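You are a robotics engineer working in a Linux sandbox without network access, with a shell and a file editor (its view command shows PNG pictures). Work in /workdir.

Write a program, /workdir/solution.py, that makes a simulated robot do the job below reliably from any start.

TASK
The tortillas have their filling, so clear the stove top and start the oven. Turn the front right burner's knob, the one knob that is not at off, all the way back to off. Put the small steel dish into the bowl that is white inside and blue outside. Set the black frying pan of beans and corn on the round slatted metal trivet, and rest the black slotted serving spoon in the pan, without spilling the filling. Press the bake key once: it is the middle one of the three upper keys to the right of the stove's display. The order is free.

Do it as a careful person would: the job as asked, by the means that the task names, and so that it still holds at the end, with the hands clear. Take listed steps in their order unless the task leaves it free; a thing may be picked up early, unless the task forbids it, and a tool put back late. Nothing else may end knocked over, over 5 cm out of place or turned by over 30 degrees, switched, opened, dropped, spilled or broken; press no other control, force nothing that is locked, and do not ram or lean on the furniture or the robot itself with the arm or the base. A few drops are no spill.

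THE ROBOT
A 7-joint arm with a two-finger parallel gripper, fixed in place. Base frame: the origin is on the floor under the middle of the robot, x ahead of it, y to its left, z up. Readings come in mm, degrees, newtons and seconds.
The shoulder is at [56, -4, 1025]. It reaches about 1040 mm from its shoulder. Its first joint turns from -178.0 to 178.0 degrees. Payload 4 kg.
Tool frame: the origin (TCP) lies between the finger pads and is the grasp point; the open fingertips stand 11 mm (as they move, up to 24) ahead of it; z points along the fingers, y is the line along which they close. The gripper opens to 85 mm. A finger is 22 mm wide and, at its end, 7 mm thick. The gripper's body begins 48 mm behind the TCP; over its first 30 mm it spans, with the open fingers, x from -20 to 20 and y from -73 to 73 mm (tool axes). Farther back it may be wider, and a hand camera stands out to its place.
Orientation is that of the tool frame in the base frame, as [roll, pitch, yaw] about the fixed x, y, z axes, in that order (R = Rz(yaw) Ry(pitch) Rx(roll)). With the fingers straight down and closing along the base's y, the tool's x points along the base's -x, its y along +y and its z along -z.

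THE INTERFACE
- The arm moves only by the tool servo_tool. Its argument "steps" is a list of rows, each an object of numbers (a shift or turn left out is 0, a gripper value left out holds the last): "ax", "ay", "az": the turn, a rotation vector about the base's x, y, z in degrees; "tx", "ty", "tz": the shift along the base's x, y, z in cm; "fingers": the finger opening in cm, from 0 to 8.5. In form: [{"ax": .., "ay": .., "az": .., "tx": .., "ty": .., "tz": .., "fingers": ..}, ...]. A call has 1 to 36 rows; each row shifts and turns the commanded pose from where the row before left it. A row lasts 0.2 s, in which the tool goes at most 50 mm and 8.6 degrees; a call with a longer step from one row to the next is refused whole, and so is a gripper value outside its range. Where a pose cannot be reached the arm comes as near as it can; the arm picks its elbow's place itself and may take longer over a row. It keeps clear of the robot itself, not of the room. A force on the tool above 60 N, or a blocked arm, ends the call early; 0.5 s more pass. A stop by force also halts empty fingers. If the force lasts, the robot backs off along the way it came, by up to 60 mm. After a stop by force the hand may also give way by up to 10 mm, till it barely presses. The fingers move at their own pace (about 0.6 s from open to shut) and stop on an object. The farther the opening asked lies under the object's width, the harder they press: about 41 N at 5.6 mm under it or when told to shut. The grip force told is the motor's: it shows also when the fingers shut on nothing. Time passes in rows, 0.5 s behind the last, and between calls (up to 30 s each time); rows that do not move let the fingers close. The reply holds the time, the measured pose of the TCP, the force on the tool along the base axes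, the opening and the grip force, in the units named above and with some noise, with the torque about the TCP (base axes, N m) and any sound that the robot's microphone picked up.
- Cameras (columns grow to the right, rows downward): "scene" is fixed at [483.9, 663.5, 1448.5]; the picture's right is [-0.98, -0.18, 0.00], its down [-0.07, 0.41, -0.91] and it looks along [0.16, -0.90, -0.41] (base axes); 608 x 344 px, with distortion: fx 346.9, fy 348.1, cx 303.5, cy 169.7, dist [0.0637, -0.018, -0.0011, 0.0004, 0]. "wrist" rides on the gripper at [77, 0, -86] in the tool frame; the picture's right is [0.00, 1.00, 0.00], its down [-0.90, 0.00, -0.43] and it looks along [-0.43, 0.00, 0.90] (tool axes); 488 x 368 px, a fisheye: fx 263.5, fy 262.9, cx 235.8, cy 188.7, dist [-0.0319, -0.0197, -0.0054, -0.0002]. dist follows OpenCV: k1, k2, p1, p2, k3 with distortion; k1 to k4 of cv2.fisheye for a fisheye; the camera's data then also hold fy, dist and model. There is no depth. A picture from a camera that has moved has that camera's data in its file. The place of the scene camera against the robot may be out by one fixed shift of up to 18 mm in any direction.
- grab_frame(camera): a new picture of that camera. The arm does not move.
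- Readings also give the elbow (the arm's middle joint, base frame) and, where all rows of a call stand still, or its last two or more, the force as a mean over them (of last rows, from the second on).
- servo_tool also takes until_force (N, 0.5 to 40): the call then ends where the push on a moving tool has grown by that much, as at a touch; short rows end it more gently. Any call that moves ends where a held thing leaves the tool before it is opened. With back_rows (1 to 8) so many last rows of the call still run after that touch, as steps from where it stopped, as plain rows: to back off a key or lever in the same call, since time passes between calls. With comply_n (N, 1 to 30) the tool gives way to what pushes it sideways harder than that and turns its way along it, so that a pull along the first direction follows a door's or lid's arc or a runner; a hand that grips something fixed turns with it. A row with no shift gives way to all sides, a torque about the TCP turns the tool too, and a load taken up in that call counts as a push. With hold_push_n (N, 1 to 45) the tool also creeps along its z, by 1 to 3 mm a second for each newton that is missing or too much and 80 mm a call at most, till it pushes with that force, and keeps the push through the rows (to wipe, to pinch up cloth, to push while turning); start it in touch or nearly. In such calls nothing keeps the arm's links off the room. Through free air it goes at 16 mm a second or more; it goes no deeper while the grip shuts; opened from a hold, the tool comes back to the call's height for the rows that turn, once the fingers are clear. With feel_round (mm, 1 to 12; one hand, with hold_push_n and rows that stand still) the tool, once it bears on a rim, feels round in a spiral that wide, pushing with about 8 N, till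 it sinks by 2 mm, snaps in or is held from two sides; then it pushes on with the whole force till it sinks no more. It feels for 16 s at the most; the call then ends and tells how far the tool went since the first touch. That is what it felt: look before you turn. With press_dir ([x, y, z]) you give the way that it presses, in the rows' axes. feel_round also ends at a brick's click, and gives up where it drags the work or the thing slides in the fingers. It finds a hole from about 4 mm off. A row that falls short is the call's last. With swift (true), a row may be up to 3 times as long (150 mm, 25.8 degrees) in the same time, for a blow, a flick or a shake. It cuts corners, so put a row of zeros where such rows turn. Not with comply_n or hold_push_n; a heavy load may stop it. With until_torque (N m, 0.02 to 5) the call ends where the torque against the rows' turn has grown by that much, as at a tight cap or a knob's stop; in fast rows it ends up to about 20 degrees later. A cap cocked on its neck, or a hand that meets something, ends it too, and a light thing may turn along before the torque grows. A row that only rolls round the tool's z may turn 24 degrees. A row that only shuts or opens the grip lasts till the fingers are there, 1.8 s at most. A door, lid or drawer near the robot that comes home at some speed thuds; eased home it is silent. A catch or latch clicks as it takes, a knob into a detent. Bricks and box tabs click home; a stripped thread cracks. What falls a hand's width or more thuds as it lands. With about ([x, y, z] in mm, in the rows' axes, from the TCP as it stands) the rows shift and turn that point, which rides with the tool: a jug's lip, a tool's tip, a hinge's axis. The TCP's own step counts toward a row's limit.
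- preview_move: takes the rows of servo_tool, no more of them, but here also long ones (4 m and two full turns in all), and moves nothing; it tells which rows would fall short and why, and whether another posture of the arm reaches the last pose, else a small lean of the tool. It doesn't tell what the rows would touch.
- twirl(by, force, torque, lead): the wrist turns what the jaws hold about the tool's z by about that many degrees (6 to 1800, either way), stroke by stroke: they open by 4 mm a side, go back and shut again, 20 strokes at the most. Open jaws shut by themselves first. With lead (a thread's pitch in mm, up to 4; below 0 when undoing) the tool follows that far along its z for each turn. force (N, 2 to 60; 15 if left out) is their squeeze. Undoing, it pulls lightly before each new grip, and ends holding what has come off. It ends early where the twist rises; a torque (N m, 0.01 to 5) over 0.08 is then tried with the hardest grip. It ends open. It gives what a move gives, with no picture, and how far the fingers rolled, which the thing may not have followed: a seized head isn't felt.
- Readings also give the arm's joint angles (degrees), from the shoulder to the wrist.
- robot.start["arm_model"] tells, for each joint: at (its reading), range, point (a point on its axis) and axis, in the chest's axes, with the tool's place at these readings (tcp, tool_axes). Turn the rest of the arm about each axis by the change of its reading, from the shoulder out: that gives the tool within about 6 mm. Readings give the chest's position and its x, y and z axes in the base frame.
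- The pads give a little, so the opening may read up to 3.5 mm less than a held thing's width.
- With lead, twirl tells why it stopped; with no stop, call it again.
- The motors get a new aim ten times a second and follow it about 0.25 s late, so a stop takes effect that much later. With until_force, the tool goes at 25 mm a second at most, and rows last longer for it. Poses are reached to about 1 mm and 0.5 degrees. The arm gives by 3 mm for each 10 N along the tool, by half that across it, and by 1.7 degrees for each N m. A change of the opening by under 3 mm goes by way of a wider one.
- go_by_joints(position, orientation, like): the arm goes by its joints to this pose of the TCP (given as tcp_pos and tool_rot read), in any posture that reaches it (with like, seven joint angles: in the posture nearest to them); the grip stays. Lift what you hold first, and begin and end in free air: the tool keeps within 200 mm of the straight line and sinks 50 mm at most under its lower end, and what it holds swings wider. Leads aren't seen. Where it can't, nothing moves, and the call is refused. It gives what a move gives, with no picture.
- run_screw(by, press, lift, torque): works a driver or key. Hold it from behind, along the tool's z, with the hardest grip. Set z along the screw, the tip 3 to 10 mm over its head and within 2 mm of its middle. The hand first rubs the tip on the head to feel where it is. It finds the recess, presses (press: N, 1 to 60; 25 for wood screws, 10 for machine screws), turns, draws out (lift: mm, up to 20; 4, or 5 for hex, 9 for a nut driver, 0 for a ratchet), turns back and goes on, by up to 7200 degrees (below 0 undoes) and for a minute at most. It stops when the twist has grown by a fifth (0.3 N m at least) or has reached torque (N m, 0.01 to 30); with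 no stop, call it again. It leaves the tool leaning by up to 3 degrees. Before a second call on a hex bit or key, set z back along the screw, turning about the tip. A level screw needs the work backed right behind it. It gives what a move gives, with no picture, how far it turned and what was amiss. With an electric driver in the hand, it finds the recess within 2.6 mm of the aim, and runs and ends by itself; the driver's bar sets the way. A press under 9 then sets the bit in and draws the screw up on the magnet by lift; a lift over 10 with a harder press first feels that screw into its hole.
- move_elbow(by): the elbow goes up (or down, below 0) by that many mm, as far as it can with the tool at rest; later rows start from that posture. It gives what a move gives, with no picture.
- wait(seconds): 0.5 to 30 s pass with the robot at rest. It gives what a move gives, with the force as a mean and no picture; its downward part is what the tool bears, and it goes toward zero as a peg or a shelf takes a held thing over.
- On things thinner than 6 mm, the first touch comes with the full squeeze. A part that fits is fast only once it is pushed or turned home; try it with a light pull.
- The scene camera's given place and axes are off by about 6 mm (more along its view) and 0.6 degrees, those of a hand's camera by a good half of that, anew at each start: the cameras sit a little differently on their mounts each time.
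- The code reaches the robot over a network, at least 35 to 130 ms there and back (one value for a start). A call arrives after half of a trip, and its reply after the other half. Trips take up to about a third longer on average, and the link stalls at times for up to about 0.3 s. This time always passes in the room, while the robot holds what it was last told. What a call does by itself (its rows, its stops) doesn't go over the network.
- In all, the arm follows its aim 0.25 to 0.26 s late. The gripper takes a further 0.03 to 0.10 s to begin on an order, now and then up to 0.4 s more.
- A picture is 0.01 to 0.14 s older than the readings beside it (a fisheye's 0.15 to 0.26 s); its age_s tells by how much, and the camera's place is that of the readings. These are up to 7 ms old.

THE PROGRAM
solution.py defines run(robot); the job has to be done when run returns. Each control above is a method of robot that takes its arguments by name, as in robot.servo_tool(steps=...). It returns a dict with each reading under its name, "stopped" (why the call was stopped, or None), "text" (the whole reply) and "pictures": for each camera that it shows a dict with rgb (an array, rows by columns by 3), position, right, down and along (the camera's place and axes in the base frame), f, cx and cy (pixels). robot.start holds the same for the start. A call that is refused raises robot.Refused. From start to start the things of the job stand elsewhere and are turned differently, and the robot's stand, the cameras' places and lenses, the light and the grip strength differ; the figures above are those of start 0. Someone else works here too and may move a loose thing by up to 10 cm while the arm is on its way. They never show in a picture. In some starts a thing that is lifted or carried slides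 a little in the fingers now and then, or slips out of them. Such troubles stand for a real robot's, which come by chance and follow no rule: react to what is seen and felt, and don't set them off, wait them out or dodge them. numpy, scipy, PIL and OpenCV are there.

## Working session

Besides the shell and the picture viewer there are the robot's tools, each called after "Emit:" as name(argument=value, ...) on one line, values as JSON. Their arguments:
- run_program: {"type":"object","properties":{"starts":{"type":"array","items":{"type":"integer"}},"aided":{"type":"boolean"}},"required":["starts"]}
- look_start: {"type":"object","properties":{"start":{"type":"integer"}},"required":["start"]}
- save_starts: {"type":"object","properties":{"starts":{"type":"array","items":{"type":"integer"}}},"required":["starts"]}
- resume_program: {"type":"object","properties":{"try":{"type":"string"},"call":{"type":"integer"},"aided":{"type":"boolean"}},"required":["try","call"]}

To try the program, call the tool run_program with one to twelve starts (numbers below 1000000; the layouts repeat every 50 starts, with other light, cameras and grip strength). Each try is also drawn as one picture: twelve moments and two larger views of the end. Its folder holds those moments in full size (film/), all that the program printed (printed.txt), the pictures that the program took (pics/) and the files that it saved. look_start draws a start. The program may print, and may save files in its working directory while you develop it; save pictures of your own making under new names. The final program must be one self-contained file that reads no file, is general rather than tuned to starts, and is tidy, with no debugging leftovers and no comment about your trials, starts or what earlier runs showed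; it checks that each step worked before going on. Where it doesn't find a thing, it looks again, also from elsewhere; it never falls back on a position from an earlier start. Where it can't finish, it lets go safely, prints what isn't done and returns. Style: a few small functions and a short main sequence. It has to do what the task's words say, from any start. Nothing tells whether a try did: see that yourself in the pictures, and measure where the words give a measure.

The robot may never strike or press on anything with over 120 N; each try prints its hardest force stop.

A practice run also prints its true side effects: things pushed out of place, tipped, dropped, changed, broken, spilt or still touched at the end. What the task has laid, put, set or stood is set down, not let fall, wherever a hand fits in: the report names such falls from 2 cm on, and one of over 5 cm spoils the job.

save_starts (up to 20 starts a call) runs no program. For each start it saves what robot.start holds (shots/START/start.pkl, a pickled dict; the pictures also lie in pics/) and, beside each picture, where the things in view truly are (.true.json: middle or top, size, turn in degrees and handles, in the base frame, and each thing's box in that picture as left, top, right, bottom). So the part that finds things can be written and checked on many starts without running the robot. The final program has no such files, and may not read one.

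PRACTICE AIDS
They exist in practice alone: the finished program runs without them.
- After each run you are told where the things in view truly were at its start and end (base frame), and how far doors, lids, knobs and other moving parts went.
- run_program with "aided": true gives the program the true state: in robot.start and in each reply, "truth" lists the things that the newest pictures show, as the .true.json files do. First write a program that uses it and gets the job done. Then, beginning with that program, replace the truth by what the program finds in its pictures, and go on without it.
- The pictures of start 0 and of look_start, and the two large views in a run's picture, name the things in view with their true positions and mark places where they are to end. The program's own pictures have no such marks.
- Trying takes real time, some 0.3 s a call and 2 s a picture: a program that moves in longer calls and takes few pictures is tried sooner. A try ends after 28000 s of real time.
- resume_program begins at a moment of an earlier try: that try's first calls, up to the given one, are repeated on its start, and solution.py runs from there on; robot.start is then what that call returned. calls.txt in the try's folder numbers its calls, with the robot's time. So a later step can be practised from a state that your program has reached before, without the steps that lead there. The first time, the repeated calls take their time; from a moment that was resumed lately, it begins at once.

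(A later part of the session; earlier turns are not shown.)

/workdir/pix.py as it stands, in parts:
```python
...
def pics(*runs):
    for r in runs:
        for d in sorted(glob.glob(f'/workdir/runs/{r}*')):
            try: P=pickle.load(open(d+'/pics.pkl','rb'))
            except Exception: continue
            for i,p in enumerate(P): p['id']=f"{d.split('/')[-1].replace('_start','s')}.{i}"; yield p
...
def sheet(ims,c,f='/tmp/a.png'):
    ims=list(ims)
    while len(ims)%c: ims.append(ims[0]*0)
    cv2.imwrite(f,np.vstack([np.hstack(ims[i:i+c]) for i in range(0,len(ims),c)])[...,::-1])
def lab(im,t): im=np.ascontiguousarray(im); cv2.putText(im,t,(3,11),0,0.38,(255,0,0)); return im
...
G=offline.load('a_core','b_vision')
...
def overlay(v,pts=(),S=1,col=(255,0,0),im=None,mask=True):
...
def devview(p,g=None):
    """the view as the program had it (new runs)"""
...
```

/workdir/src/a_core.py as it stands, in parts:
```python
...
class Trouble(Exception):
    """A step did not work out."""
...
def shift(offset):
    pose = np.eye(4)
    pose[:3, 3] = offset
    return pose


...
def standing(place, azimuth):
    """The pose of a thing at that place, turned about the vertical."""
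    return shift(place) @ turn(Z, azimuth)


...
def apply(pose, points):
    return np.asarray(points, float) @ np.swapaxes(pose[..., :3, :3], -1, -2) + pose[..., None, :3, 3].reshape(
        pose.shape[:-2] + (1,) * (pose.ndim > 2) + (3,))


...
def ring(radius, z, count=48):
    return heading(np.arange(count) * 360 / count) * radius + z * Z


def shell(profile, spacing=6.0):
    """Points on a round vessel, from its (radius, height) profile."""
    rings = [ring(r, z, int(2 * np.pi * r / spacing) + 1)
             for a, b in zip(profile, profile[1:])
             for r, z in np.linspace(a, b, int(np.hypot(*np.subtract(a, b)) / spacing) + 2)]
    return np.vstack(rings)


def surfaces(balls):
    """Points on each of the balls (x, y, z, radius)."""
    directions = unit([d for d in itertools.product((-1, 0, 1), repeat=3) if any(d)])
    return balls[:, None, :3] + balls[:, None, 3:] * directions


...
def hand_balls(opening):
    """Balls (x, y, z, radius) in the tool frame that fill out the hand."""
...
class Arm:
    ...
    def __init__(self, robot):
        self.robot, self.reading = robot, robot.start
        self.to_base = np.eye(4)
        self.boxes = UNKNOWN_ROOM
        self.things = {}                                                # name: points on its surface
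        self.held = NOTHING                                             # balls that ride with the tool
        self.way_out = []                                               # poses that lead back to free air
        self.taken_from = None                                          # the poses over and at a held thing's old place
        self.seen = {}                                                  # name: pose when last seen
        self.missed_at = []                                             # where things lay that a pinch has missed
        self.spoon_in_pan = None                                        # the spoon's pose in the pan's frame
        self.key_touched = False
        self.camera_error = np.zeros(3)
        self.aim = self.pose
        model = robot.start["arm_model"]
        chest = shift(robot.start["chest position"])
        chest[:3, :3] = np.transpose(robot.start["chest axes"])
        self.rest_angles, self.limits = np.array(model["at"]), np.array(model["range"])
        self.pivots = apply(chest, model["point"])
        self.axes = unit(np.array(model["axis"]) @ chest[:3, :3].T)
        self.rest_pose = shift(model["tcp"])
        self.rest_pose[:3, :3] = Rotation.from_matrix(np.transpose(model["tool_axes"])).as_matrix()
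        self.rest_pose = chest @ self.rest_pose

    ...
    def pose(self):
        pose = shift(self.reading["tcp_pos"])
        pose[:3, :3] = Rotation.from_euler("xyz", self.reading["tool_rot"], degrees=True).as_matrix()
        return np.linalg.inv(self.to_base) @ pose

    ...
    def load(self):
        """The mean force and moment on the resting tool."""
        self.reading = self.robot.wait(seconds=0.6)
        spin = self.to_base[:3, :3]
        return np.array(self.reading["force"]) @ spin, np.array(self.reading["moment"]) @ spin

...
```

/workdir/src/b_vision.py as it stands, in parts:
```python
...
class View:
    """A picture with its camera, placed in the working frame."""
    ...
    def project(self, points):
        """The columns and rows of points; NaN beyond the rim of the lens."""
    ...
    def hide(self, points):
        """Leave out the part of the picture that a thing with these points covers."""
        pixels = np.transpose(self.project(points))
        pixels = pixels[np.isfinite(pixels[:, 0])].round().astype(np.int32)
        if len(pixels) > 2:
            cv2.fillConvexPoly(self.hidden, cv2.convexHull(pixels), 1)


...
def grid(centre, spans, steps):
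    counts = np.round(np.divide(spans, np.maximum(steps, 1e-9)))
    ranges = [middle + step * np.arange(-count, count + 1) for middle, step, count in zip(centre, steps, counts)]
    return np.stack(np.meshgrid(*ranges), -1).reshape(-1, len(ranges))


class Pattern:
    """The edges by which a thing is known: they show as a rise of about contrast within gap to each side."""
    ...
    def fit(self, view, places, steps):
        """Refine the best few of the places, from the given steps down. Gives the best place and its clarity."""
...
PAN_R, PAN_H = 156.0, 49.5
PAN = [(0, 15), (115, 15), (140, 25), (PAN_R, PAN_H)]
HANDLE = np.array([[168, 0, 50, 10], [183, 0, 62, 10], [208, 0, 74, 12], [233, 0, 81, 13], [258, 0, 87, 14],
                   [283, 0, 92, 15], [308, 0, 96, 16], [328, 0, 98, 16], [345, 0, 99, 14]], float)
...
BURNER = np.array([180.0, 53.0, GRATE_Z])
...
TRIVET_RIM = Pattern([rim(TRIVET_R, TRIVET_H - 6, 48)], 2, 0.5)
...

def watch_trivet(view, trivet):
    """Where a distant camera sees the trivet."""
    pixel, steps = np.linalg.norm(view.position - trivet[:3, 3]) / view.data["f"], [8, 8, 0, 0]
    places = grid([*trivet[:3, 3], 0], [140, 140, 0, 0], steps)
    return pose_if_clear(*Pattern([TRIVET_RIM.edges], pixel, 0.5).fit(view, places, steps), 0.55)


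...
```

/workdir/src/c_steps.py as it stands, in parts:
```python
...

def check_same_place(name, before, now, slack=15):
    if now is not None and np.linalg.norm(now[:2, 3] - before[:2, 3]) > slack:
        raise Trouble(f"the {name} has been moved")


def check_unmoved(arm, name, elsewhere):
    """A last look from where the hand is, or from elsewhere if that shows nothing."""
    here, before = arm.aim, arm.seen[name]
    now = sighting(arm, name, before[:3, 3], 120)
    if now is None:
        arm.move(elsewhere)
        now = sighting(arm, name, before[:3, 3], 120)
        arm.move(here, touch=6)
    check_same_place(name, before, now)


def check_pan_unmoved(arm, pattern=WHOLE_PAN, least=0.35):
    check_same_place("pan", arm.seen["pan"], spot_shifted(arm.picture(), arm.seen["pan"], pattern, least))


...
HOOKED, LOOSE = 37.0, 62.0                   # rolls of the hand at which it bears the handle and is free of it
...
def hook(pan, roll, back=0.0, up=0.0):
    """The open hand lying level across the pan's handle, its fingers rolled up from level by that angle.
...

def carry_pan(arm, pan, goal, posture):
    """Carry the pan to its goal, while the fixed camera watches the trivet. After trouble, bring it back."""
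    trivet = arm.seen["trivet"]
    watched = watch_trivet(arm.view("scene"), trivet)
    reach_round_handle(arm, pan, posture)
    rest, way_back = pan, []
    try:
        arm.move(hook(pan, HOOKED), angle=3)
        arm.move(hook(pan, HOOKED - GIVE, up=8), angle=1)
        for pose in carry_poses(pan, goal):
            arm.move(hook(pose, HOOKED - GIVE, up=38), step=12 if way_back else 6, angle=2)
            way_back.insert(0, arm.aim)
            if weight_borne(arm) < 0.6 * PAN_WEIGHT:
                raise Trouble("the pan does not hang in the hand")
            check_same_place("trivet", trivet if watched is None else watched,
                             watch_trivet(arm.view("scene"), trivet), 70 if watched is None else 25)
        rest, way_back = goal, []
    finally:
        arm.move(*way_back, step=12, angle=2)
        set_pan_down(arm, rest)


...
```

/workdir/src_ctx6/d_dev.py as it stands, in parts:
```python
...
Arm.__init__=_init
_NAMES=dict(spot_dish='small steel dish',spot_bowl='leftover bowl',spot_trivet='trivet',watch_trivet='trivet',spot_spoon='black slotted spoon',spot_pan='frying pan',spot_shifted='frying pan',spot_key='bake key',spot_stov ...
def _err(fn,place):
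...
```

```bash
cd /workdir; grep -n "watch_trivet\|spot_trivet\|TROUBLE" runs/054_start3032/log.txt | head -50; cat pix.py; ls runs/054_start3032 | head -20
```

```text
198:#S spot_trivet pic 33 0.73 ok -3.9 -319.6 915.0 0.0 
201:#S spot_trivet pic 34 0.84 ok -3.9 -318.8 915.0 0.0 
220:#S spot_trivet pic 37 0.89 ok -3.9 -319.4 915.0 0.0 
222:#S watch_trivet pic 38 0.60 ok 5.1 -315.9 915.0 0.0 
239:#S watch_trivet pic 40 0.41 NO 4.6 -317.9 915.0 0.0 
243:#S watch_trivet pic 41 0.46 NO 148.6 -255.4 915.0 0.0 
247:#S watch_trivet pic 42 0.56 ok 88.6 -320.9 915.0 0.0 
248:## TROUBLE the trivet has been moved call 204 check_same_place:837<carry_pan:1281<pan_onto_trivet:1305
267:#S spot_trivet pic 44 0.89 ok -3.6 -319.2 915.0 0.0 
269:#S watch_trivet pic 45 0.58 ok 4.4 -315.2 915.0 0.0 
284:#S watch_trivet pic 47 0.40 NO 4.9 -317.7 915.0 0.0 
288:#S watch_trivet pic 48 0.46 NO 147.4 -255.2 915.0 0.0 
292:#S watch_trivet pic 49 0.55 NO 90.9 -321.7 915.0 0.0 
296:#S watch_trivet pic 50 0.60 ok 31.9 -385.2 915.0 0.0 
297:## TROUBLE the trivet has been moved call 244 check_same_place:837<carry_pan:1281<pan_onto_trivet:1305
317:#S spot_trivet pic 52 0.88 ok -3.6 -318.8 915.0 0.0 
319:#S watch_trivet pic 53 0.58 ok 4.4 -315.8 915.0 0.0 
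334:#S watch_trivet pic 55 0.40 NO 4.4 -317.8 915.0 0.0 
338:#S watch_trivet pic 56 0.45 NO 149.4 -255.8 915.0 0.0 
342:#S watch_trivet pic 57 0.55 NO 89.4 -321.8 915.0 0.0 
346:#S watch_trivet pic 58 0.59 ok 32.9 -384.8 915.0 0.0 
347:## TROUBLE the trivet has been moved call 285 check_same_place:837<carry_pan:1281<pan_onto_trivet:1305
367:#S spot_trivet pic 60 0.88 ok -3.8 -319.2 915.0 0.0 
369:#S watch_trivet pic 61 0.58 ok 4.8 -315.7 915.0 0.0 
384:#S watch_trivet pic 63 0.42 NO 4.8 -317.7 915.0 0.0 
388:#S watch_trivet pic 64 0.45 NO 149.2 -251.7 915.0 0.0 
392:#S watch_trivet pic 65 0.55 ok 89.2 -320.2 915.0 0.0 
393:## TROUBLE the trivet has been moved call 323 check_same_place:837<carry_pan:1281<pan_onto_trivet:1305
413:#S spot_trivet pic 67 0.89 ok -3.8 -319.2 915.0 0.0 
415:#S watch_trivet pic 68 0.59 ok 4.8 -315.7 915.0 0.0 
430:#S watch_trivet pic 70 0.40 NO 4.8 -317.7 915.0 0.0 
434:#S watch_trivet pic 71 0.46 NO 151.2 -253.7 915.0 0.0 
438:#S watch_trivet pic 72 0.55 NO 91.8 -319.2 915.0 0.0 
442:#S watch_trivet pic 73 0.60 ok 32.8 -384.2 915.0 0.0 
443:## TROUBLE the trivet has been moved call 364 check_same_place:837<carry_pan:1281<pan_onto_trivet:1305
462:#S spot_trivet pic 75 0.89 ok -3.9 -319.2 915.0 0.0 
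464:#S watch_trivet pic 76 0.57 ok 4.6 -315.7 915.0 0.0 
481:#S watch_trivet pic 78 0.41 NO 5.1 -317.7 915.0 0.0 
485:#S watch_trivet pic 79 0.46 NO 146.6 -252.2 915.0 0.0 
489:#S watch_trivet pic 80 0.56 ok 89.6 -321.2 915.0 0.0 
490:## TROUBLE the trivet has been moved call 403 check_same_place:837<carry_pan:1281<pan_onto_trivet:1305
509:#S spot_trivet pic 82 0.89 ok -4.1 -319.9 915.0 0.0 
511:#S watch_trivet pic 83 0.58 ok 4.4 -315.4 915.0 0.0 
528:#S watch_trivet pic 85 0.39 NO 4.4 -317.9 915.0 0.0 
532:#S watch_trivet pic 86 0.47 NO 147.4 -252.9 915.0 0.0 
536:#S watch_trivet pic 87 0.55 NO 89.9 -317.9 915.0 0.0 
540:#S watch_trivet pic 88 0.60 ok 31.9 -383.9 915.0 0.0 
541:## TROUBLE the trivet has been moved call 445 check_same_place:837<carry_pan:1281<pan_onto_trivet:1305
560:#S spot_trivet pic 90 0.89 ok -3.9 -319.9 915.0 0.0 
562:#S watch_trivet pic 91 0.59 ok 4.1 -315.4 915.0 0.0 
"""labelled pictures from the runs"""
import pickle,glob,numpy as np,cv2
def pics(*runs):
    for r in runs:
        for d in sorted(glob.glob(f'/workdir/runs/{r}*')):
            try: P=pickle.load(open(d+'/pics.pkl','rb'))
            except Exception: continue
            for i,p in enumerate(P): p['id']=f"{d.split('/')[-1].replace('_start','s')}.{i}"; yield p
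def toK(p,x): B=np.linalg.inv(p['to_base']); return B[:3,:3]@np.array(x,float)+B[:3,3]
def sheet(ims,c,f='/tmp/a.png'):
    ims=list(ims)
    while len(ims)%c: ims.append(ims[0]*0)
    cv2.imwrite(f,np.vstack([np.hstack(ims[i:i+c]) for i in range(0,len(ims),c)])[...,::-1])
def lab(im,t): im=np.ascontiguousarray(im); cv2.putText(im,t,(3,11),0,0.38,(255,0,0)); return im
import os,offline
np.set_printoptions(suppress=True,precision=1,linewidth=200)
G=offline.load('a_core','b_vision')
def cal(p):
    v=G['View'](p['data'],np.linalg.inv(p['to_base']@p['tcp']))
    pl,sc=G['fingertips'](p['w']).fit(v,G['grid']([0,0,0,0],[10,10,12,0],[2,2,2,0]),[2,2,2,0])
    return -pl[:3],sc
def labelled(*runs):
    """pictures with p['view'] (calibrated, hand hidden) in the true kitchen frame"""
    import data
    C=pickle.load(open('/workdir/cal.pkl','rb')) if os.path.exists('/workdir/cal.pkl') else {}
    by={}
    for p in pics(*runs): by.setdefault(p['id'].split('.')[0],[]).append(p)
    for r,L in by.items():
        s=int(r.split('s')[1])
        if s not in C:
            E=[cal(p) for p in L if p['cam']=='wrist' and p['w']>45 and any(k in p['where'] for k in('find_key','find_bowl','calibrate'))][:8]
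            C[s]=np.median([e for e,sc in E if sc>.55],0); pickle.dump(C,open('/workdir/cal.pkl','wb'))
        K=G['standing'](*data.Kframe(s))
        for p in L:
            p['tcp']=np.linalg.inv(K)@p['to_base']@p['tcp']; p['to_base']=K; p['s']=s; p['cal']=C[s]
            yield p
def view(p,g=None):
    g=g or G
    v=g['View'](p['data'],np.linalg.inv(p['to_base']))
    if p['cam']=='wrist':
        v.position+=p['tcp'][:3,:3]@p['cal']
        for q in g['surfaces'](np.vstack([g['finger_balls'](p['w']),p.get('held',np.zeros((0,4)))])): v.hide(g['apply'](p['tcp'],q))
    return v
def ortho(v,o,ex,ey,w,h,s,step=0,gam=.7):
    u,t=np.meshgrid((np.arange(w)-(w-1)/2)*s,(np.arange(h)-(h-1)/2)*s)
    c,r=np.nan_to_num(v.project(np.asarray(o,float)+u[...,None]*np.asarray(ex,float)+t[...,None]*np.asarray(ey,float)),nan=-9)
    im=cv2.remap(v.data['rgb'],c.astype(np.float32),r.astype(np.float32),cv2.INTER_CUBIC); im=(255*(im/255.)**gam).astype(np.uint8)
    if step:
        for k in range(-60,61):
            a=int(round(k*step/s+(w-1)/2)); b=int(round(k*step/s+(h-1)/2))
            if k%2==0: cv2.putText(im,str(k*step),(a-10,h-4),0,0.3,(255,0,0)); cv2.putText(im,str(k*step),(2,b+3),0,0.3,(255,0,0))
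            for j in range(-60,61): cv2.circle(im,(a,int(round(j*step/s+(h-1)/2))),1,(0,255,0) if k and j else (255,0,0),-1)
    return im
def overlay(v,pts=(),S=1,col=(255,0,0),im=None,mask=True):
    if im is None:
        im=v.data['rgb'].copy()
        if mask: im[v.hidden>0]=im[v.hidden>0]//2+np.array([0,60,0],np.uint8)
        im=cv2.resize(im,None,fx=S,fy=S,interpolation=cv2.INTER_CUBIC)
    if len(pts):
      for q in np.transpose(v.project(np.asarray(pts,float))):
        if np.isfinite(q[0]): cv2.circle(im,tuple(np.round((q+.5)*S-.5).astype(int)),1,col,-1)
    return im
def shots():
    import data
    from scipy.spatial.transform import Rotation
    for s in range(40):
        st=data.start(s); K=G['standing'](*data.Kframe(s)); T=G['shift'](st['tcp_pos']); T[:3,:3]=Rotation.from_euler('xyz',st['tool_rot'],degrees=True).as_matrix()
        p=dict(id=f'shot{s}',s=s,cam='wrist',data=st['pictures']['wrist'],to_base=K,tcp=np.linalg.inv(K)@T,w=st['gripper_width'],truth=data.truth(s),known=data.truth(s),where='start',cal=np.zeros(3),scene=st['pictures']['scene'])
        yield p
def devview(p,g=None):
    """the view as the program had it (new runs)"""
    g=g or G
    v=g['View'](p['data'],np.linalg.inv(p['to_base']))
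    if p['cam']=='wrist':
        v.position+=p['tcp'][:3,:3]@p['err']
        for q in g['surfaces'](np.vstack([g['finger_balls'](p['w']),p['held']])): v.hide(g['apply'](p['tcp'],q))
    return v
calls.txt
film
film.png
log.txt
pics
pics.pkl
printed.txt
solution.py
```

View /workdir/runs/054_start3032/film.png

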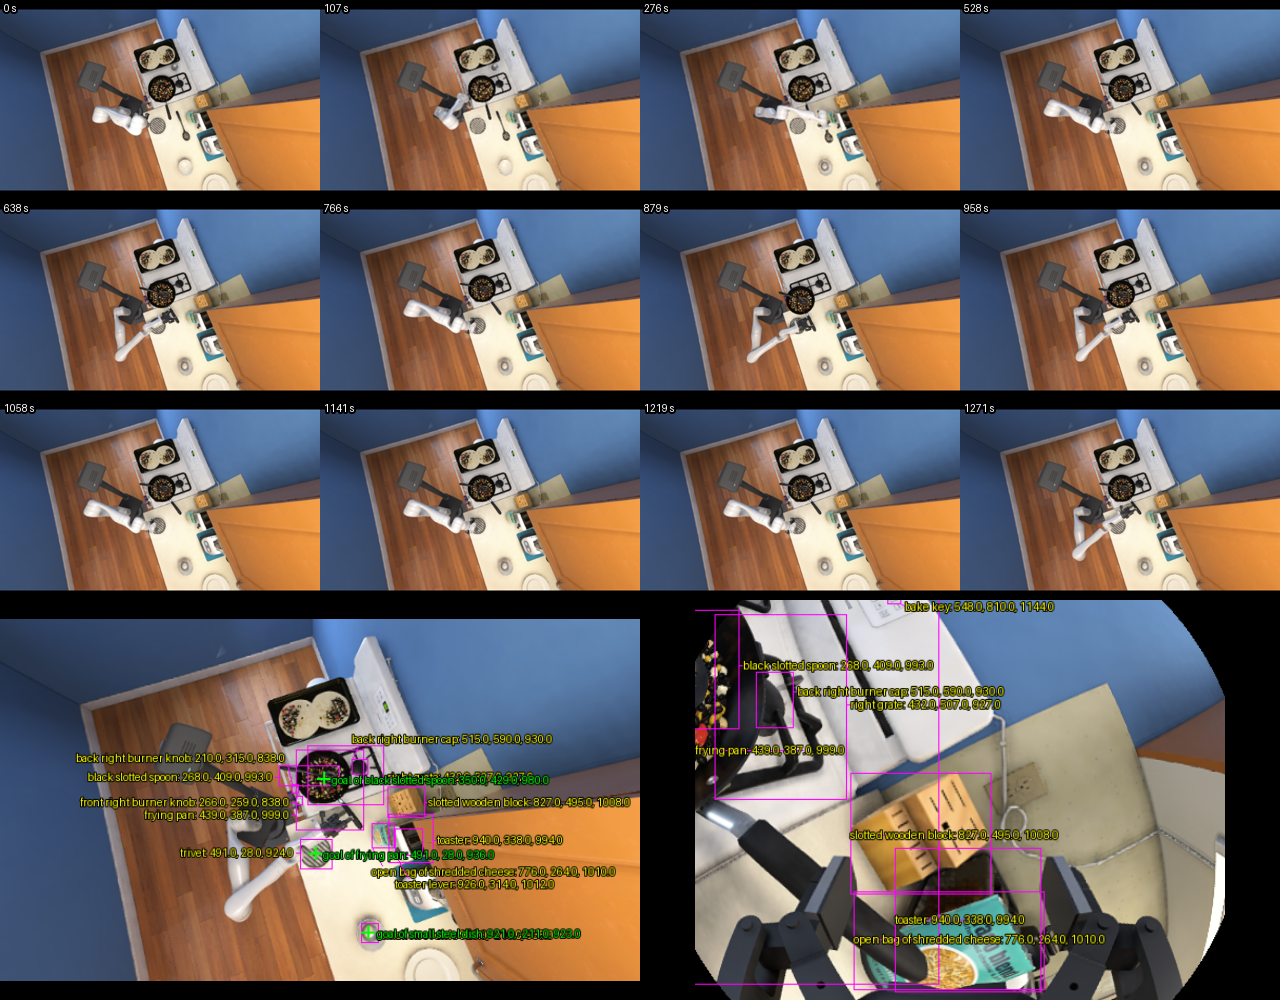

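```bash
cd /workdir && cat > t.py <<'E'
from pix import *
P=pickle.load(open('runs/054_start3032/pics.pkl','rb'))
ims=[]
for i,pl in ((38,(5.1,-315.9)),(40,(4.6,-317.9)),(41,(148.6,-255.4)),(42,(88.6,-320.9)),(49,(90.9,-321.7)),(50,(31.9,-385.2))):
    p=P[i]; v=devview(p); S=5
    im=overlay(v,G['ring'](90,927)+[*pl,0],S)
    im=overlay(v,G['ring'](90,927)+[5,-316,0],S,(0,255,0),im)
    c,r=v.project(np.array([[40,-280,927.]])); c,r=int(c[0]*S),int(r[0]*S)
    ims.append(lab(im[r-210:r+210,c-210:c+210],str(i)))
print(v.position, v.data['f'])
sheet(ims,3,'v.png')
E
python3 t.py
```

```text
[  61.6 -233.5 2200.8] 206.3
```

View /workdir/v.png

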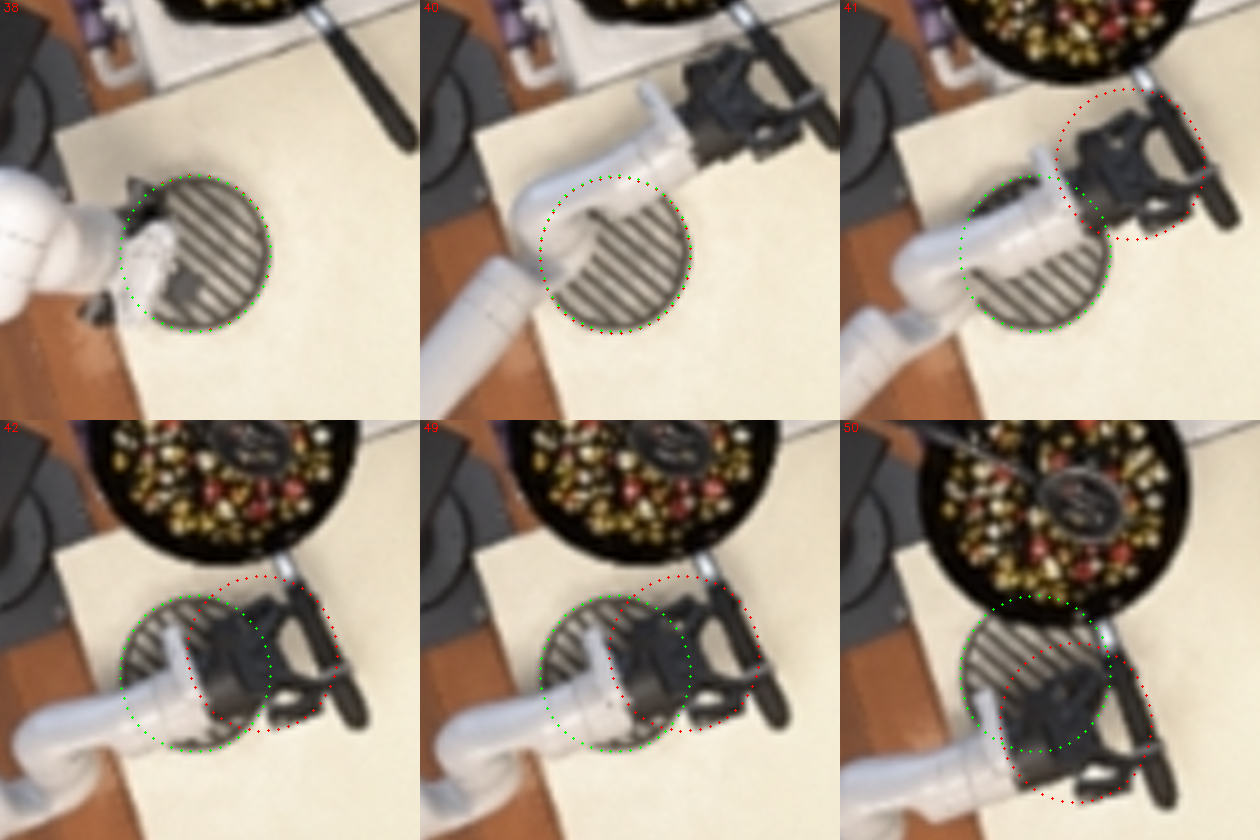

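```bash
cd /workdir && grep -H "## MOVED trivet" runs/*/log.txt | cut -c1-170; echo; grep -H "trivet has been moved" runs/*/printed.txt | sort | uniq -c; echo; grep -l watch_trivet runs/*/log.txt | wc -l; cat offline.py | head -40; sed -n 1,40p data.py; grep -n "PIC.*scene" -B3 runs/054_start3030/log.txt | cut -c1-220 | head -24
```

```text
      1 runs/040_start134/printed.txt:pan_onto_trivet: the trivet has been moved
     11 runs/054_start3032/printed.txt:pan_onto_trivet: the trivet has been moved

129
"""fake robot for offline planning tests"""
import numpy as np, pickle, data
def load(*parts):
    g={}
    exec(compile('\n'.join(open(f'/workdir/src/{p}.py').read() for p in parts),'sol','exec'),g); return g
class Fake:
    class Refused(Exception): pass
    def __init__(s,n): s.start=data.start(n%50)
def arm(g,n):
    A=g['Arm'](Fake(n)); o,a=data.Kframe(n); A.work_in(g['standing'](o,a)); return A
import json,pickle,numpy as np
from base import *
def truth(s):
    T={}
    for c in('scene','wrist'):
        for t in json.load(open(f'/workdir/shots/{s%50}/pics/000_{c}.true.json'))['things']: T[t['name']]=t
    return T
def Kframe(s):
    T=truth(s); k=T['front right burner knob']; a=round(np.degrees(np.arctan2(-k['axis'][1],-k['axis'][0]))/45)*45
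    return np.array([k['centre'][0],k['centre'][1],0.]),a
def start(s): return pickle.load(open(f'/workdir/shots/{s}/start.pkl','rb'))
def toK(s,p):
    o,a=Kframe(s); return (np.array(p,float)-o)@Rz(a)
215-179 go_by t374 [ -10.3 -250.3 1139.9] e F [ 0.6  0.1 -0.5] M [-0.03, 0.01, 0.01] w 64.5 0.0 q [  4 -17  10 106  15  79 -47]   go_by_joints:385<travel:378<begin:395<face:792<find:812<pan_onto_trivet:1303
216-180 PIC 36 wrist  view:451<picture:444<sighting:797<find:813<pan_onto_trivet:1303
217-#S spot_trivet pic 36 0.88 ok 20.6 -287.5 915.0 0.0 
218:181 PIC 37 scene  view:451<carry_pan:1270<pan_onto_trivet:1305
--
231-192 servo t401 [ 294.2 -176.3 1037.3] e F [ -0.7  -0.7 -14.9] M [-2.73, -1.23, -0.01] w 85.7 1.6 q [-73  70 -71 132  34 -41  82]   servo:400<move:415<carry_pan:1275<pan_onto_trivet:1305
232-193 servo t402 [ 293.8 -176.5 1068.4] e F [ -1.1   0.3 -16.3] M [-3.29, -1.5, -0.04] w 85.7 2.3 q [-75  66 -75 131  31 -38  80]   servo:400<move:415<carry_pan:1277<pan_onto_trivet:1305
233-194 wait t404 [ 293.8 -176.4 1068.3] e [ 0  0 -3] [-6 -3  0] F [  0.2   0.3 -15.2] M [-3.24, -1.55, 0.0] w 85.7 2.1 q [-75  66 -74 131  31 -38  80]   load:436<weight_borne:1238<carry_pan:1279<pan_onto_trivet:1305
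234:195 PIC 39 scene  view:451<carry_pan:1282<pan_onto_trivet:1305
235-#S watch_trivet pic 39 0.77 ok 9.9 -294.8 915.0 0.0 
236-196 servo t406 [ 250.6 -238.8 1068.2] e F [  0.6  -0.5 -15.9] M [-3.2, -1.32, -0.08] w 85.7 2.1 q [-88  68 -77 134  37 -33  78]   servo:400<move:415<carry_pan:1277<pan_onto_trivet:1305
237-197 wait t407 [ 250.6 -238.  1068.6] e [ 0  1 -2] [-6 -2  0] F [  0.    0.7 -16.3] M [-3.35, -1.34, 0.06] w 85.7 1.7 q [-88  68 -77 134  37 -33  78]   load:436<weight_borne:1238<carry_pan:1279<pan_onto_trivet:1305
238:198 PIC 40 scene  view:451<carry_pan:1282<pan_onto_trivet:1305
239-#S watch_trivet pic 40 0.59 ok 10.1 -294.8 915.0 0.0 
240-199 servo t409 [ 207.3 -301.  1068.7] e F [ -1.1   0.8 -15.6] M [-3.42, -1.11, 0.03] w 85.7 1.9 q [-102   73  -82  134   43  -22   76]   servo:400<move:415<carry_pan:1277<pan_onto_trivet:1305
241-200 wait t410 [ 207.2 -300.4 1068.8] e [ 1  0 -2] [-6 -2  0] F [  0.2   1.2 -16.4] M [-3.36, -1.07, 0.04] w 85.7 1.9 q [-102   73  -82  134   42  -23   76]   load:436<weight_borne:1238<carry_pan:1279<pan_onto_trivet:
242:201 PIC 41 scene  view:451<carry_pan:1282<pan_onto_trivet:1305
243-#S watch_trivet pic 41 0.49 NO 9.9 -296.2 915.0 0.0 
244-202 servo t412 [ 161.1 -361.9 1067.7] e F [  0.2  -0.1 -16.2] M [-3.45, -0.82, -0.06] w 85.7 1.9 q [-114   81  -88  132   48  -10   74]   servo:400<move:415<carry_pan:1277<pan_onto_trivet:1305
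245-203 wait t414 [ 161.5 -361.3 1068.1] e [-1  0 -3] [-6 -2  0] F [ -1.1   0.9 -16.3] M [-3.43, -0.78, 0.05] w 85.7 2.0 q [-114   81  -88  132   48  -10   74]   load:436<weight_borne:1238<carry_pan:1279<pan_onto_trivet:
246:204 PIC 42 scene  view:451<carry_pan:1282<pan_onto_trivet:1305
247-#S watch_trivet pic 42 0.38 NO 9.6 -294.8 915.0 0.0 
248-205 servo t416 [ 117.6 -420.9 1068.3] e F [  0.9   0.3 -15.9] M [-3.45, -0.71, -0.03] w 85.7 2.2 q [-123   89  -96  128   50    5   74]   servo:400<move:415<carry_pan:1277<pan_onto_trivet:1305
249-206 wait t417 [ 117.6 -420.4 1068. ] e [ 0  0 -3] [-6 -1  0] F [ -0.7   1.  -15.4] M [-3.47, -0.63, 0.16] w 85.7 2.3 q [-123   89  -96  128   50    5   74]   load:436<weight_borne:1238<carry_pan:1279<pan_onto_trivet:
```

```bash
cd /workdir && grep -n "watch_trivet\|spot_trivet\|TROUBLE\|MOVED" runs/040_start134/log.txt | cut -c1-150; cat > t.py <<'E'
import glob,re,numpy as np,collections
# all watch results per carry
rows=[]
for f in sorted(glob.glob('runs/*/log.txt')):
    seq=[];last=None
    for l in open(f):
        if l.startswith('#S spot_trivet'):
            w=l.split(); last=np.array([float(w[6]),float(w[7])])
            if seq: rows.append((f,seq)); seq=[]
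        if l.startswith('#S watch_trivet'):
            w=l.split(); seq.append((float(w[4]),np.linalg.norm(np.array([float(w[6]),float(w[7])])-last)))
    if seq: rows.append((f,seq))
for f,seq in rows:
    if '3032' in f: continue
    flag=any(d>35 and s>.45 for s,d in seq) or seq[0][0]<.55
    if flag: print(f[5:-8],' '.join('%.2f/%.0f'%x for x in seq))
print(len(rows))
E
python3 t.py
```

```text
172:#S spot_trivet pic 31 0.87 ok 67.1 -483.1 915.0 0.0 err 1.9 0.7 0.0
175:#S spot_trivet pic 32 0.84 ok 66.0 -483.8 915.0 0.0 err 0.7 -0.0 0.0
177:#S watch_trivet pic 33 0.74 ok 48.8 -482.1 915.0 0.0 err -16.5 1.7 0.0
193:#S watch_trivet pic 35 0.74 ok 117.2 -538.6 915.0 0.0 err -18.2 2.0 0.0
194:## TROUBLE the trivet has been moved call 157 check_same_place:814<carry_pan:1247<pan_onto_trivet:1271
212:#S spot_trivet pic 37 0.88 ok 136.7 -539.1 915.0 0.0 err 1.2 1.4 0.0
215:#S spot_trivet pic 38 0.89 ok 135.8 -539.5 915.0 0.0 err 0.3 1.0 0.0
217:#S watch_trivet pic 39 0.74 ok 117.2 -538.5 915.0 0.0 err -18.2 2.0 0.0
232:#S watch_trivet pic 41 0.75 ok 117.2 -538.2 915.0 0.0 err -18.2 2.3 0.0
236:#S watch_trivet pic 42 0.76 ok 117.2 -538.5 915.0 0.0 err -18.2 2.0 0.0
240:#S watch_trivet pic 43 0.76 ok 117.2 -538.2 915.0 0.0 err -18.2 2.3 0.0
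244:#S watch_trivet pic 44 0.69 ok 117.0 -538.5 915.0 0.0 err -18.4 2.0 0.0
248:#S watch_trivet pic 45 0.36 NO 117.5 -539.5 915.0 0.0 err -17.9 1.0 0.0
252:#S watch_trivet pic 46 0.27 NO 119.2 -542.2 915.0 0.0 err -16.2 -1.7 0.0
256:#S watch_trivet pic 47 0.36 NO 211.2 -391.8 915.0 0.0 err 75.8 148.8 0.0
269:## MOVED leftover bowl [ 166.  -710.4  923. ] [ 166.1 -732.4  923. ] 103.0 103.0 None call 220
025_start22 0.35/70 0.32/71 0.34/71 0.27/62 0.32/50 0.33/177 0.30/137 0.27/17
025_start24 0.37/36 0.33/151 0.35/93 0.33/154 0.33/80 0.28/83 0.27/55 0.25/42
025_start25 0.50/13 0.51/16 0.49/14 0.43/10 0.30/135 0.37/3 0.33/150 0.32/72
026_start111 0.67/37 0.65/36 0.66/36 0.54/34 0.42/34 0.33/57 0.32/93 0.31/120
026_start22 0.35/71 0.34/71 0.34/72 0.26/63 0.36/52 0.31/109 0.29/131 0.30/58
026_start226 0.51/8 0.49/7 0.52/8 0.51/8 0.47/7 0.47/7 0.39/4 0.28/24
026_start231 0.46/32 0.47/32 0.45/32 0.44/33 0.41/32 0.34/31 0.20/142 0.35/178
027_start111 0.67/36 0.66/36 0.66/36 0.53/34 0.40/34 0.25/90 0.29/80 0.35/34
027_start308 0.56/37 0.28/30 0.45/31 0.36/36 0.49/42 0.41/32 0.32/160 0.28/65
029_start111 0.67/36 0.66/36 0.64/37 0.54/34 0.41/35 0.24/93 0.26/56 0.34/129
030_start319 0.47/43 0.47/43 0.47/43 0.51/42 0.36/31 0.26/29 0.27/200 0.28/121
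030_start321 0.56/66 0.33/39 0.36/66 0.40/53 0.36/58 0.34/121 0.30/156 0.33/55
030_start327 0.51/29 0.50/28 0.52/27 0.52/29 0.51/26 0.39/25 0.31/204 0.34/125
030_start328 0.49/49 0.29/25 0.44/45 0.38/51 0.41/59 0.33/29 0.37/135 0.35/147
031_start319 0.47/42 0.47/42 0.47/42 0.50/42 0.34/12 0.19/10 0.33/199 0.32/136
031_start321 0.56/66 0.34/38 0.36/65 0.45/65 0.35/79 0.33/146 0.33/135 0.28/55
031_start328 0.49/49 0.28/25 0.43/44 0.36/51 0.36/50 0.32/105 0.31/121 0.30/136
032_start423 0.39/30 0.38/30 0.37/30 0.24/147 0.30/198 0.22/136 0.23/122 0.24/22
032_start425 0.48/20 0.39/17 0.38/107 0.37/134 0.31/126 0.29/109 0.28/21 0.27/30
034_start522 0.61/10 0.86/10 0.69/10 0.46/32 0.46/25 0.50/109 0.39/172 0.39/68
034_start525 0.38/22 0.51/22 0.35/167 0.36/97 0.28/122 0.29/112 0.29/165 0.34/31
040_start111 0.67/37 0.66/37 0.65/37 0.53/34 0.42/35 0.26/94 0.27/80 0.34/32
040_start134 0.74/17 0.74/75
040_start25 0.50/14 0.51/16 0.49/14 0.44/11 0.30/139 0.34/185 0.36/148 0.33/72
041_start1001 0.47/1 0.33/5 0.37/103 0.43/169 0.36/121 0.33/75 0.31/156 0.28/9
041_start1006 0.54/9 0.54/9 0.51/8 0.56/8 0.45/10 0.39/11 0.24/31 0.22/93
041_start1012 0.53/29 0.57/30 0.39/60 0.62/29 0.49/93 0.46/155 0.40/27 0.40/60
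041_start1019 0.50/28 0.43/31 0.31/33 0.32/34 0.34/156 0.32/151 0.35/170 0.28/36
043_start1020 0.51/10 0.32/164 0.36/15 0.28/16 0.39/176 0.35/125 0.34/91 0.29/126
043_start1024 0.49/42 0.30/147 0.39/107 0.44/51 0.35/128 0.31/158 0.30/198 0.33/48
043_start1025 0.40/64 0.41/49 0.38/47 0.37/47 0.32/157 0.34/88 0.33/71 0.33/33
045_start1013 0.41/26 0.33/26 0.37/13 0.32/25 0.28/33 0.34/112 0.33/166 0.29/162
045_start1025 0.35/147 0.40/49 0.41/52 0.37/51 0.33/18 0.33/86 0.37/78 0.32/117
045_start1137 0.72/6 0.38/96 0.54/7 0.42/35 0.46/80 0.43/142 0.43/9 0.41/59
049_start2001 0.38/31 0.40/30 0.36/156 0.35/78 0.35/155 0.31/155 0.25/100 0.25/139
049_start2009 0.46/6 0.47/6 0.45/6 0.43/7 0.39/7 0.28/9 0.26/151 0.35/62
049_start2023 0.64/57 0.55/55 0.41/58 0.37/109 0.37/138 0.32/111 0.31/34 0.33/38
049_start2033 0.71/48 0.70/48 0.72/48 0.60/48 0.54/48 0.44/48 0.29/68 0.36/187
052_start1019 0.50/28 0.39/31 0.31/34 0.33/64 0.30/167 0.32/155 0.35/186 0.28/37
052_start3020 0.34/9 0.30/9 0.33/51 0.36/38 0.30/145 0.28/84 0.28/163 0.28/184
054_start3035 0.45/11 0.25/120 0.22/121 0.33/12 0.32/144 0.35/129 0.36/224 0.30/98
054_start3037 0.43/11 0.34/16 0.39/22 0.39/13 0.25/157 0.31/147 0.28/132 0.29/148
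054_start4012 0.48/22 0.38/21 0.38/22 0.33/99 0.33/139 0.29/119 0.35/144 0.31/28
054_start4021 0.51/25 0.34/19 0.35/24 0.37/71 0.39/194 0.32/128 0.33/111 0.26/161
054_start4026 0.41/29 0.35/101 0.34/33 0.28/189 0.31/144 0.36/126 0.28/190 0.24/15
140
```

```bash
cd /workdir && cat > watchdata.py <<'E'
from pix import *
import glob
out=[]
for d in sorted(glob.glob('runs/0[2-9]*')):
    try:
        if 'watch_trivet' not in open(d+'/log.txt').read(): continue
        P=pickle.load(open(d+'/pics.pkl','rb'))
    except Exception: continue
    for i,p in enumerate(P):
        if p['cam']=='scene' and 'seen' in p and 'trivet' in p['seen']:
            out.append(dict(id=f'{d[5:]}.{i}',data=p['data'],to_base=p['to_base'],tcp=p['tcp'],w=p['w'],trivet=p['seen']['trivet'],first=P[i-1]['cam']=='wrist' and 'reach_round' not in P[i-1]['where']))
pickle.dump(out,open('watchpics.pkl','wb')); print(len(out),sum(p['first'] for p in out))
E
timeout 500 python3 watchdata.py
cat > watchev.py <<'E'
import pickle,sys,numpy as np,offline
from multiprocessing import Pool
g=offline.load('a_core','b_vision','c_steps'); globals().update({k:v for k,v in g.items() if not k.startswith('__')})
P=pickle.load(open('watchpics.pkl','rb'))
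def one(p):
    res=[]
    for margin in (None,5,20):
        v=View(p['data'],np.linalg.inv(p['to_base']))
        if margin is not None:
            for q in surfaces(hand_balls(p['w'])+[0,0,0,margin]): v.hide(apply(p['tcp'],q))
            if not p['first']:
                pan=p['tcp']@np.linalg.inv(hook(np.eye(4),HOOKED))
                v.hide(apply(pan,np.vstack([ring(PAN_R+margin,PAN_H),ring(115+margin,0)])))
                v.hide(apply(pan,np.vstack(surfaces(HANDLE+[0,0,0,margin]))))
        t=p['trivet']; pixel=np.linalg.norm(v.position-t[:3,3])/v.data['f']; steps=[8,8,0,0]
        pl,sc=Pattern([TRIVET_RIM.edges],pixel,0.5).fit(v,grid([*t[:3,3],0],[140,140,0,0],steps),steps)
        res.append((sc,*(pl[:2]-t[:2,3])))
    return res
if __name__=='__main__':
    with Pool(2) as pool: R=np.array(pool.map(one,P,20))
    pickle.dump(R,open('watchres.pkl','wb'))
E
OMP_NUM_THREADS=1 timeout 560 python3 watchev.py
```

```text
1076 140
```

```bash
cd /workdir && cat > t.py <<'E'
import pickle,numpy as np
P=pickle.load(open('watchpics.pkl','rb')); R=pickle.load(open('watchres.pkl','rb'))
groups=[]
for i,p in enumerate(P):
    if p['first']: groups.append([])
    groups[-1].append(i)
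for m,name in enumerate(('none','5','20')):
    fp=[];seen=[]
    for gi in groups:
        r=R[gi,m]
        # reference: best-scoring fit within 65 mm
        near=np.linalg.norm(r[:,1:],axis=1)<65
        ref=r[near][r[near,0].argmax(),1:] if near.any() else np.zeros(2)
        d=np.linalg.norm(r[:,1:]-ref,axis=1)
        if '134.33' in P[gi[0]]['id']: print('  real move',r.round(2).tolist()); continue
        fp+= [(round(s,2),round(x),P[i]['id']) for s,x,i in zip(r[:,0],d,gi) if x>25]
        if '3032' not in P[gi[0]]['id']: seen.append((r[0,0]*(d[0]<25),(r[1:,0]*(d[1:]<25)).max()))
    seen=np.array(seen)
    print(name,'top false',sorted(fp)[::-1][:12])
    for th in(.45,.5,.55,.6): print('  th',th,'first ok',(seen[:,0]>th).mean().round(2),'later ok',(seen[:,1]>th).mean().round(2))
E
python3 t.py
```

```text
  real move [[0.74, -17.25, 1.75], [0.74, 51.25, -54.75]]
none top false [(np.float64(0.6), 75, '054_start3032.50'), (np.float64(0.6), 74, '054_start3032.88'), (np.float64(0.6), 74, '054_start3032.73'), (np.float64(0.59), 75, '054_start3032.58'), (np.float64(0.58), 84, '054_start3032.96'), (np.float64(0.57), 81, '054_start3032.109'), (np.float64(0.56), 85, '054_start3032.80'), (np.float64(0.56), 85, '054_start3032.123'), (np.float64(0.56), 85, '054_start3032.116'), (np.float64(0.56), 84, '054_start3032.42'), (np.float64(0.56), 29, '031_start321.27'), (np.float64(0.55), 94, '054_start3032.95')]
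  th 0.45 first ok 0.89 later ok 0.7
  th 0.5 first ok 0.8 later ok 0.61
  th 0.55 first ok 0.73 later ok 0.49
  th 0.6 first ok 0.59 later ok 0.41
  real move [[0.74, -17.25, 1.75], [0.74, 51.25, -54.75]]
5 top false [(np.float64(0.41), 105, '041_start1012.40'), (np.float64(0.4), 126, '041_start1012.39'), (np.float64(0.39), 85, '041_start1012.41'), (np.float64(0.37), 162, '054_start3037.40'), (np.float64(0.37), 151, '043_start1023.42'), (np.float64(0.37), 137, '043_start1023.41'), (np.float64(0.36), 166, '032_start415.43'), (np.float64(0.36), 161, '052_start3016.43'), (np.float64(0.36), 87, '041_start1018.41'), (np.float64(0.35), 178, '054_start4021.39'), (np.float64(0.35), 178, '045_start1025.36'), (np.float64(0.35), 125, '040_start9.37')]
  th 0.45 first ok 0.9 later ok 0.75
  th 0.5 first ok 0.79 later ok 0.61
  th 0.55 first ok 0.73 later ok 0.5
  th 0.6 first ok 0.6 later ok 0.4
  real move [[0.74, -17.25, 1.75], [0.74, 51.25, -54.75]]
20 top false [(np.float64(0.35), 178, '045_start1025.36'), (np.float64(0.35), 162, '054_start3037.41'), (np.float64(0.35), 161, '054_start3037.40'), (np.float64(0.35), 31, '026_start22.38'), (np.float64(0.35), 30, '025_start22.43'), (np.float64(0.33), 182, '045_start1013.39'), (np.float64(0.33), 147, '052_start3027.45'), (np.float64(0.33), 36, '031_start333.32'), (np.float64(0.32), 159, '043_start1016.49'), (np.float64(0.31), 182, '045_start1013.40'), (np.float64(0.31), 126, '032_start432.43'), (np.float64(0.3), 180, '034_start525.48')]
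  th 0.45 first ok 0.88 later ok 0.63
  th 0.5 first ok 0.78 later ok 0.53
  th 0.55 first ok 0.7 later ok 0.4
  th 0.6 first ok 0.58 later ok 0.35
```

```bash
cd /workdir && rm -rf src_ctx7 && cp -r src src_ctx7 && python3 - <<'E'
import re
def sub(f,a,b):
    s=open(f).read(); assert s.count(a)==1,(f,a,s.count(a)); open(f,'w').write(s.replace(a,b))
A,B,C,D='src/a_core.py','src/b_vision.py','src/c_steps.py','src/d_dev.py'
sub(A,'''        self.spoon_in_pan = None  ''','''        self.alarms = []                                                # where things lay that seemed to be moved
        self.spoon_in_pan = None  ''')
sub(B,'''def watch_trivet(view, trivet):
    """Where a distant camera sees the trivet."""''','''def spot_far_trivet(view, trivet):
    """Where a distant camera sees the trivet that had that pose."""''')
sub(B,"fit(view, places, steps), 0.55)","fit(view, places, steps), 0.48)")
sub(C,'''def check_same_place(name, before, now, slack=15):
    if now is not None and np.linalg.norm(now[:2, 3] - before[:2, 3]) > slack:
        raise Trouble(f"the {name} has been moved")
''','''def check_same_place(arm, name, before, now, slack=15):
    """Break off if a thing seems to be moved, unless a closer look has already found it in its place after all."""
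    place = arm.seen[name][:3, 3]
    disproved = any(np.linalg.norm(place - old) < 10 for old in arm.alarms)
    if now is not None and np.linalg.norm(now[:2, 3] - before[:2, 3]) > slack and not disproved:
        arm.alarms.append(place)
        raise Trouble(f"the {name} seems to have been moved")
''')
sub(C,"    check_same_place(name, before, now)\n","    check_same_place(arm, name, before, now)\n")
sub(C,'check_same_place("pan", arm.seen','check_same_place(arm, "pan", arm.seen')
sub(C,'''def carry_pan(arm, pan, goal, posture):''','''def watch_trivet(arm, pan):
    """Where the fixed camera sees the trivet, past the hand and the pan."""
    view, margin = arm.view("scene"), [0, 0, 0, 10]
    for points in surfaces(hand_balls(arm.opening) + margin):
        view.hide(apply(arm.pose, points))
    view.hide(apply(pan, shell(PAN, 20) * 1.07))
    view.hide(apply(pan, np.vstack(surfaces(HANDLE + margin))))
    return spot_far_trivet(view, arm.seen["trivet"])


def carry_pan(arm, pan, goal, posture):''')
sub(C,'''    trivet = arm.seen["trivet"]
    watched = watch_trivet(arm.view("scene"), trivet)
''','''    watched = watch_trivet(arm, pan)
    trivet, slack = (arm.seen["trivet"], 70) if watched is None else (watched, 25)
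''')
sub(C,'''            check_same_place("trivet", trivet if watched is None else watched,
                             watch_trivet(arm.view("scene"), trivet), 70 if watched is None else 25)
''','''            check_same_place(arm, "trivet", trivet, watch_trivet(arm, shift(35 * Z) @ pose), slack)
''')
sub(D,"watch_trivet='trivet'","spot_far_trivet='trivet'")
E
./build.sh dev
cat > watchev.py <<'E'
import pickle,sys,numpy as np,offline
from multiprocessing import Pool
g=offline.load('a_core','b_vision','c_steps'); globals().update({k:v for k,v in g.items() if not k.startswith('__')})
g['pose_if_clear']=lambda pl,sc,least:(pl,sc)
P=pickle.load(open('watchpics.pkl','rb'))
class A: pass
def one(p):
    a=A(); a.opening=p['w']; a.pose=p['tcp']; a.seen={'trivet':p['trivet']}; a.view=lambda c:View(p['data'],np.linalg.inv(p['to_base']))
    pan=standing(BURNER,-90) if p['first'] else p['tcp']@np.linalg.inv(hook(np.eye(4),HOOKED))
    pl,sc=watch_trivet(a,pan)
    return [(sc,*(pl[:2]-p['trivet'][:2,3]))]*3
if __name__=='__main__':
    with Pool(2) as pool: R=np.array(pool.map(one,P,20))
    pickle.dump(R,open('watchres.pkl','wb'))
E
OMP_NUM_THREADS=1 timeout 500 python3 watchev.py; sed -i "s/enumerate(('none','5','20'))/enumerate(('now',))/; s/(.45,.5,.55,.6)/(.48,)/" t.py; python3 t.py; cat rep.py | head -50
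```

```text
  real move [[0.74, -17.25, 1.75], [0.74, 51.25, -54.75]]
now top false [(np.float64(0.4), 108, '041_start1012.40'), (np.float64(0.38), 92, '041_start1012.41'), (np.float64(0.37), 133, '041_start1012.39'), (np.float64(0.36), 162, '054_start3037.40'), (np.float64(0.35), 182, '045_start1013.38'), (np.float64(0.35), 29, '026_start22.38'), (np.float64(0.35), 29, '025_start22.43'), (np.float64(0.33), 196, '026_start208.45'), (np.float64(0.33), 153, '052_start3027.45'), (np.float64(0.32), 170, '045_start1025.36'), (np.float64(0.32), 151, '043_start1023.42'), (np.float64(0.32), 132, '040_start9.37')]
  th 0.48 first ok 0.85 later ok 0.61
"""rep.py RUN.. [-s] : troubles/moves per run; -s: score statistics"""
import sys,glob,re,numpy as np
from collections import defaultdict
S=defaultdict(list); K=[]; runs=[a for a in sys.argv[1:] if a[0]!='-']
for d in sorted(sum((glob.glob(f'/workdir/runs/{r}*') for r in runs),[])):
    try: L=open(d+'/log.txt').read().split('\n')
    except Exception: continue
    n=d.split('/')[-1].replace('_start','s')
    for l in L:
        w=l.split()
        if l.startswith('##') and '-q' not in sys.argv and not(l.startswith('## MOVED') and 0): print(n,l[3:150])
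        if "'heard'" in l and 'press:' not in l and 'knob' not in l: print(n,'HEARD',w[0],re.search(r"'heard': '([^']*)",l).group(1),l.split('<',1)[-1][:70])
        if l.startswith('#S spot_knob'):
            m=re.search(r'float64\(([-\d.]+)\)\) (\S+)',l); K.append((n,float(m.group(1)),m.group(2)) if m else (n,None,l.split()[-1]))
        elif l.startswith(('#S shows','#S measure_f')): S[w[1]].append((n+'.'+w[3],w[4]))
        elif l.startswith('#S'): S[w[1]].append((n+'.'+w[3],float(w[4]),w[5]=='ok',np.array(w[11:14],float) if 'err' in l else None))
if '-s' in sys.argv:
    np.set_printoptions(suppress=True,precision=1)
    for f,R in S.items():
        if f=='measure_fingers': continue
        if f.startswith('shows'): print(f,sum(r[1]=='True' for r in R),'of',len(R)); continue
        if R[0][3] is None and not any(r[3] is not None for r in R): print(f,'ok',sum(r[2] for r in R),'of',len(R),np.percentile([100*r[1] for r in R],[0,10,50,90])); continue
        R=[r for r in R if r[3] is not None]; lim=60 if f in('watch_trivet','spot_stove') else 15
        T=[r for r in R if np.hypot(*r[3][:2])<lim]; F=[r for r in R if np.hypot(*r[3][:2])>=lim]; E=np.array([r[3] for r in T if r[2]])
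        print(f,'n',len(R),'true scores',np.percentile([100*r[1] for r in T],[0,10,50]),'rej',sum(not r[2] for r in T),'mean',E.mean(0),'sd',E.std(0),'max',np.abs(E).max(0),'| false',[(r[0],r[1]) for r in sorted(F,key=lambda r:-r[1])[:3]])
    K=[k for k in K if k[2]!='None']
    if K:
        for lo,hi in((-5,5),(5,60),(60,99)):
            e=[k[1]-float(k[2]) for k in K if k[1] is not None and lo<float(k[2])<=hi]
            if e: print('knob',lo,hi,len(e),np.round([np.mean(e),np.std(e),min(e),max(e)],1),end='; ')
        print('unseen',[k[0] for k in K if k[1] is None])
```

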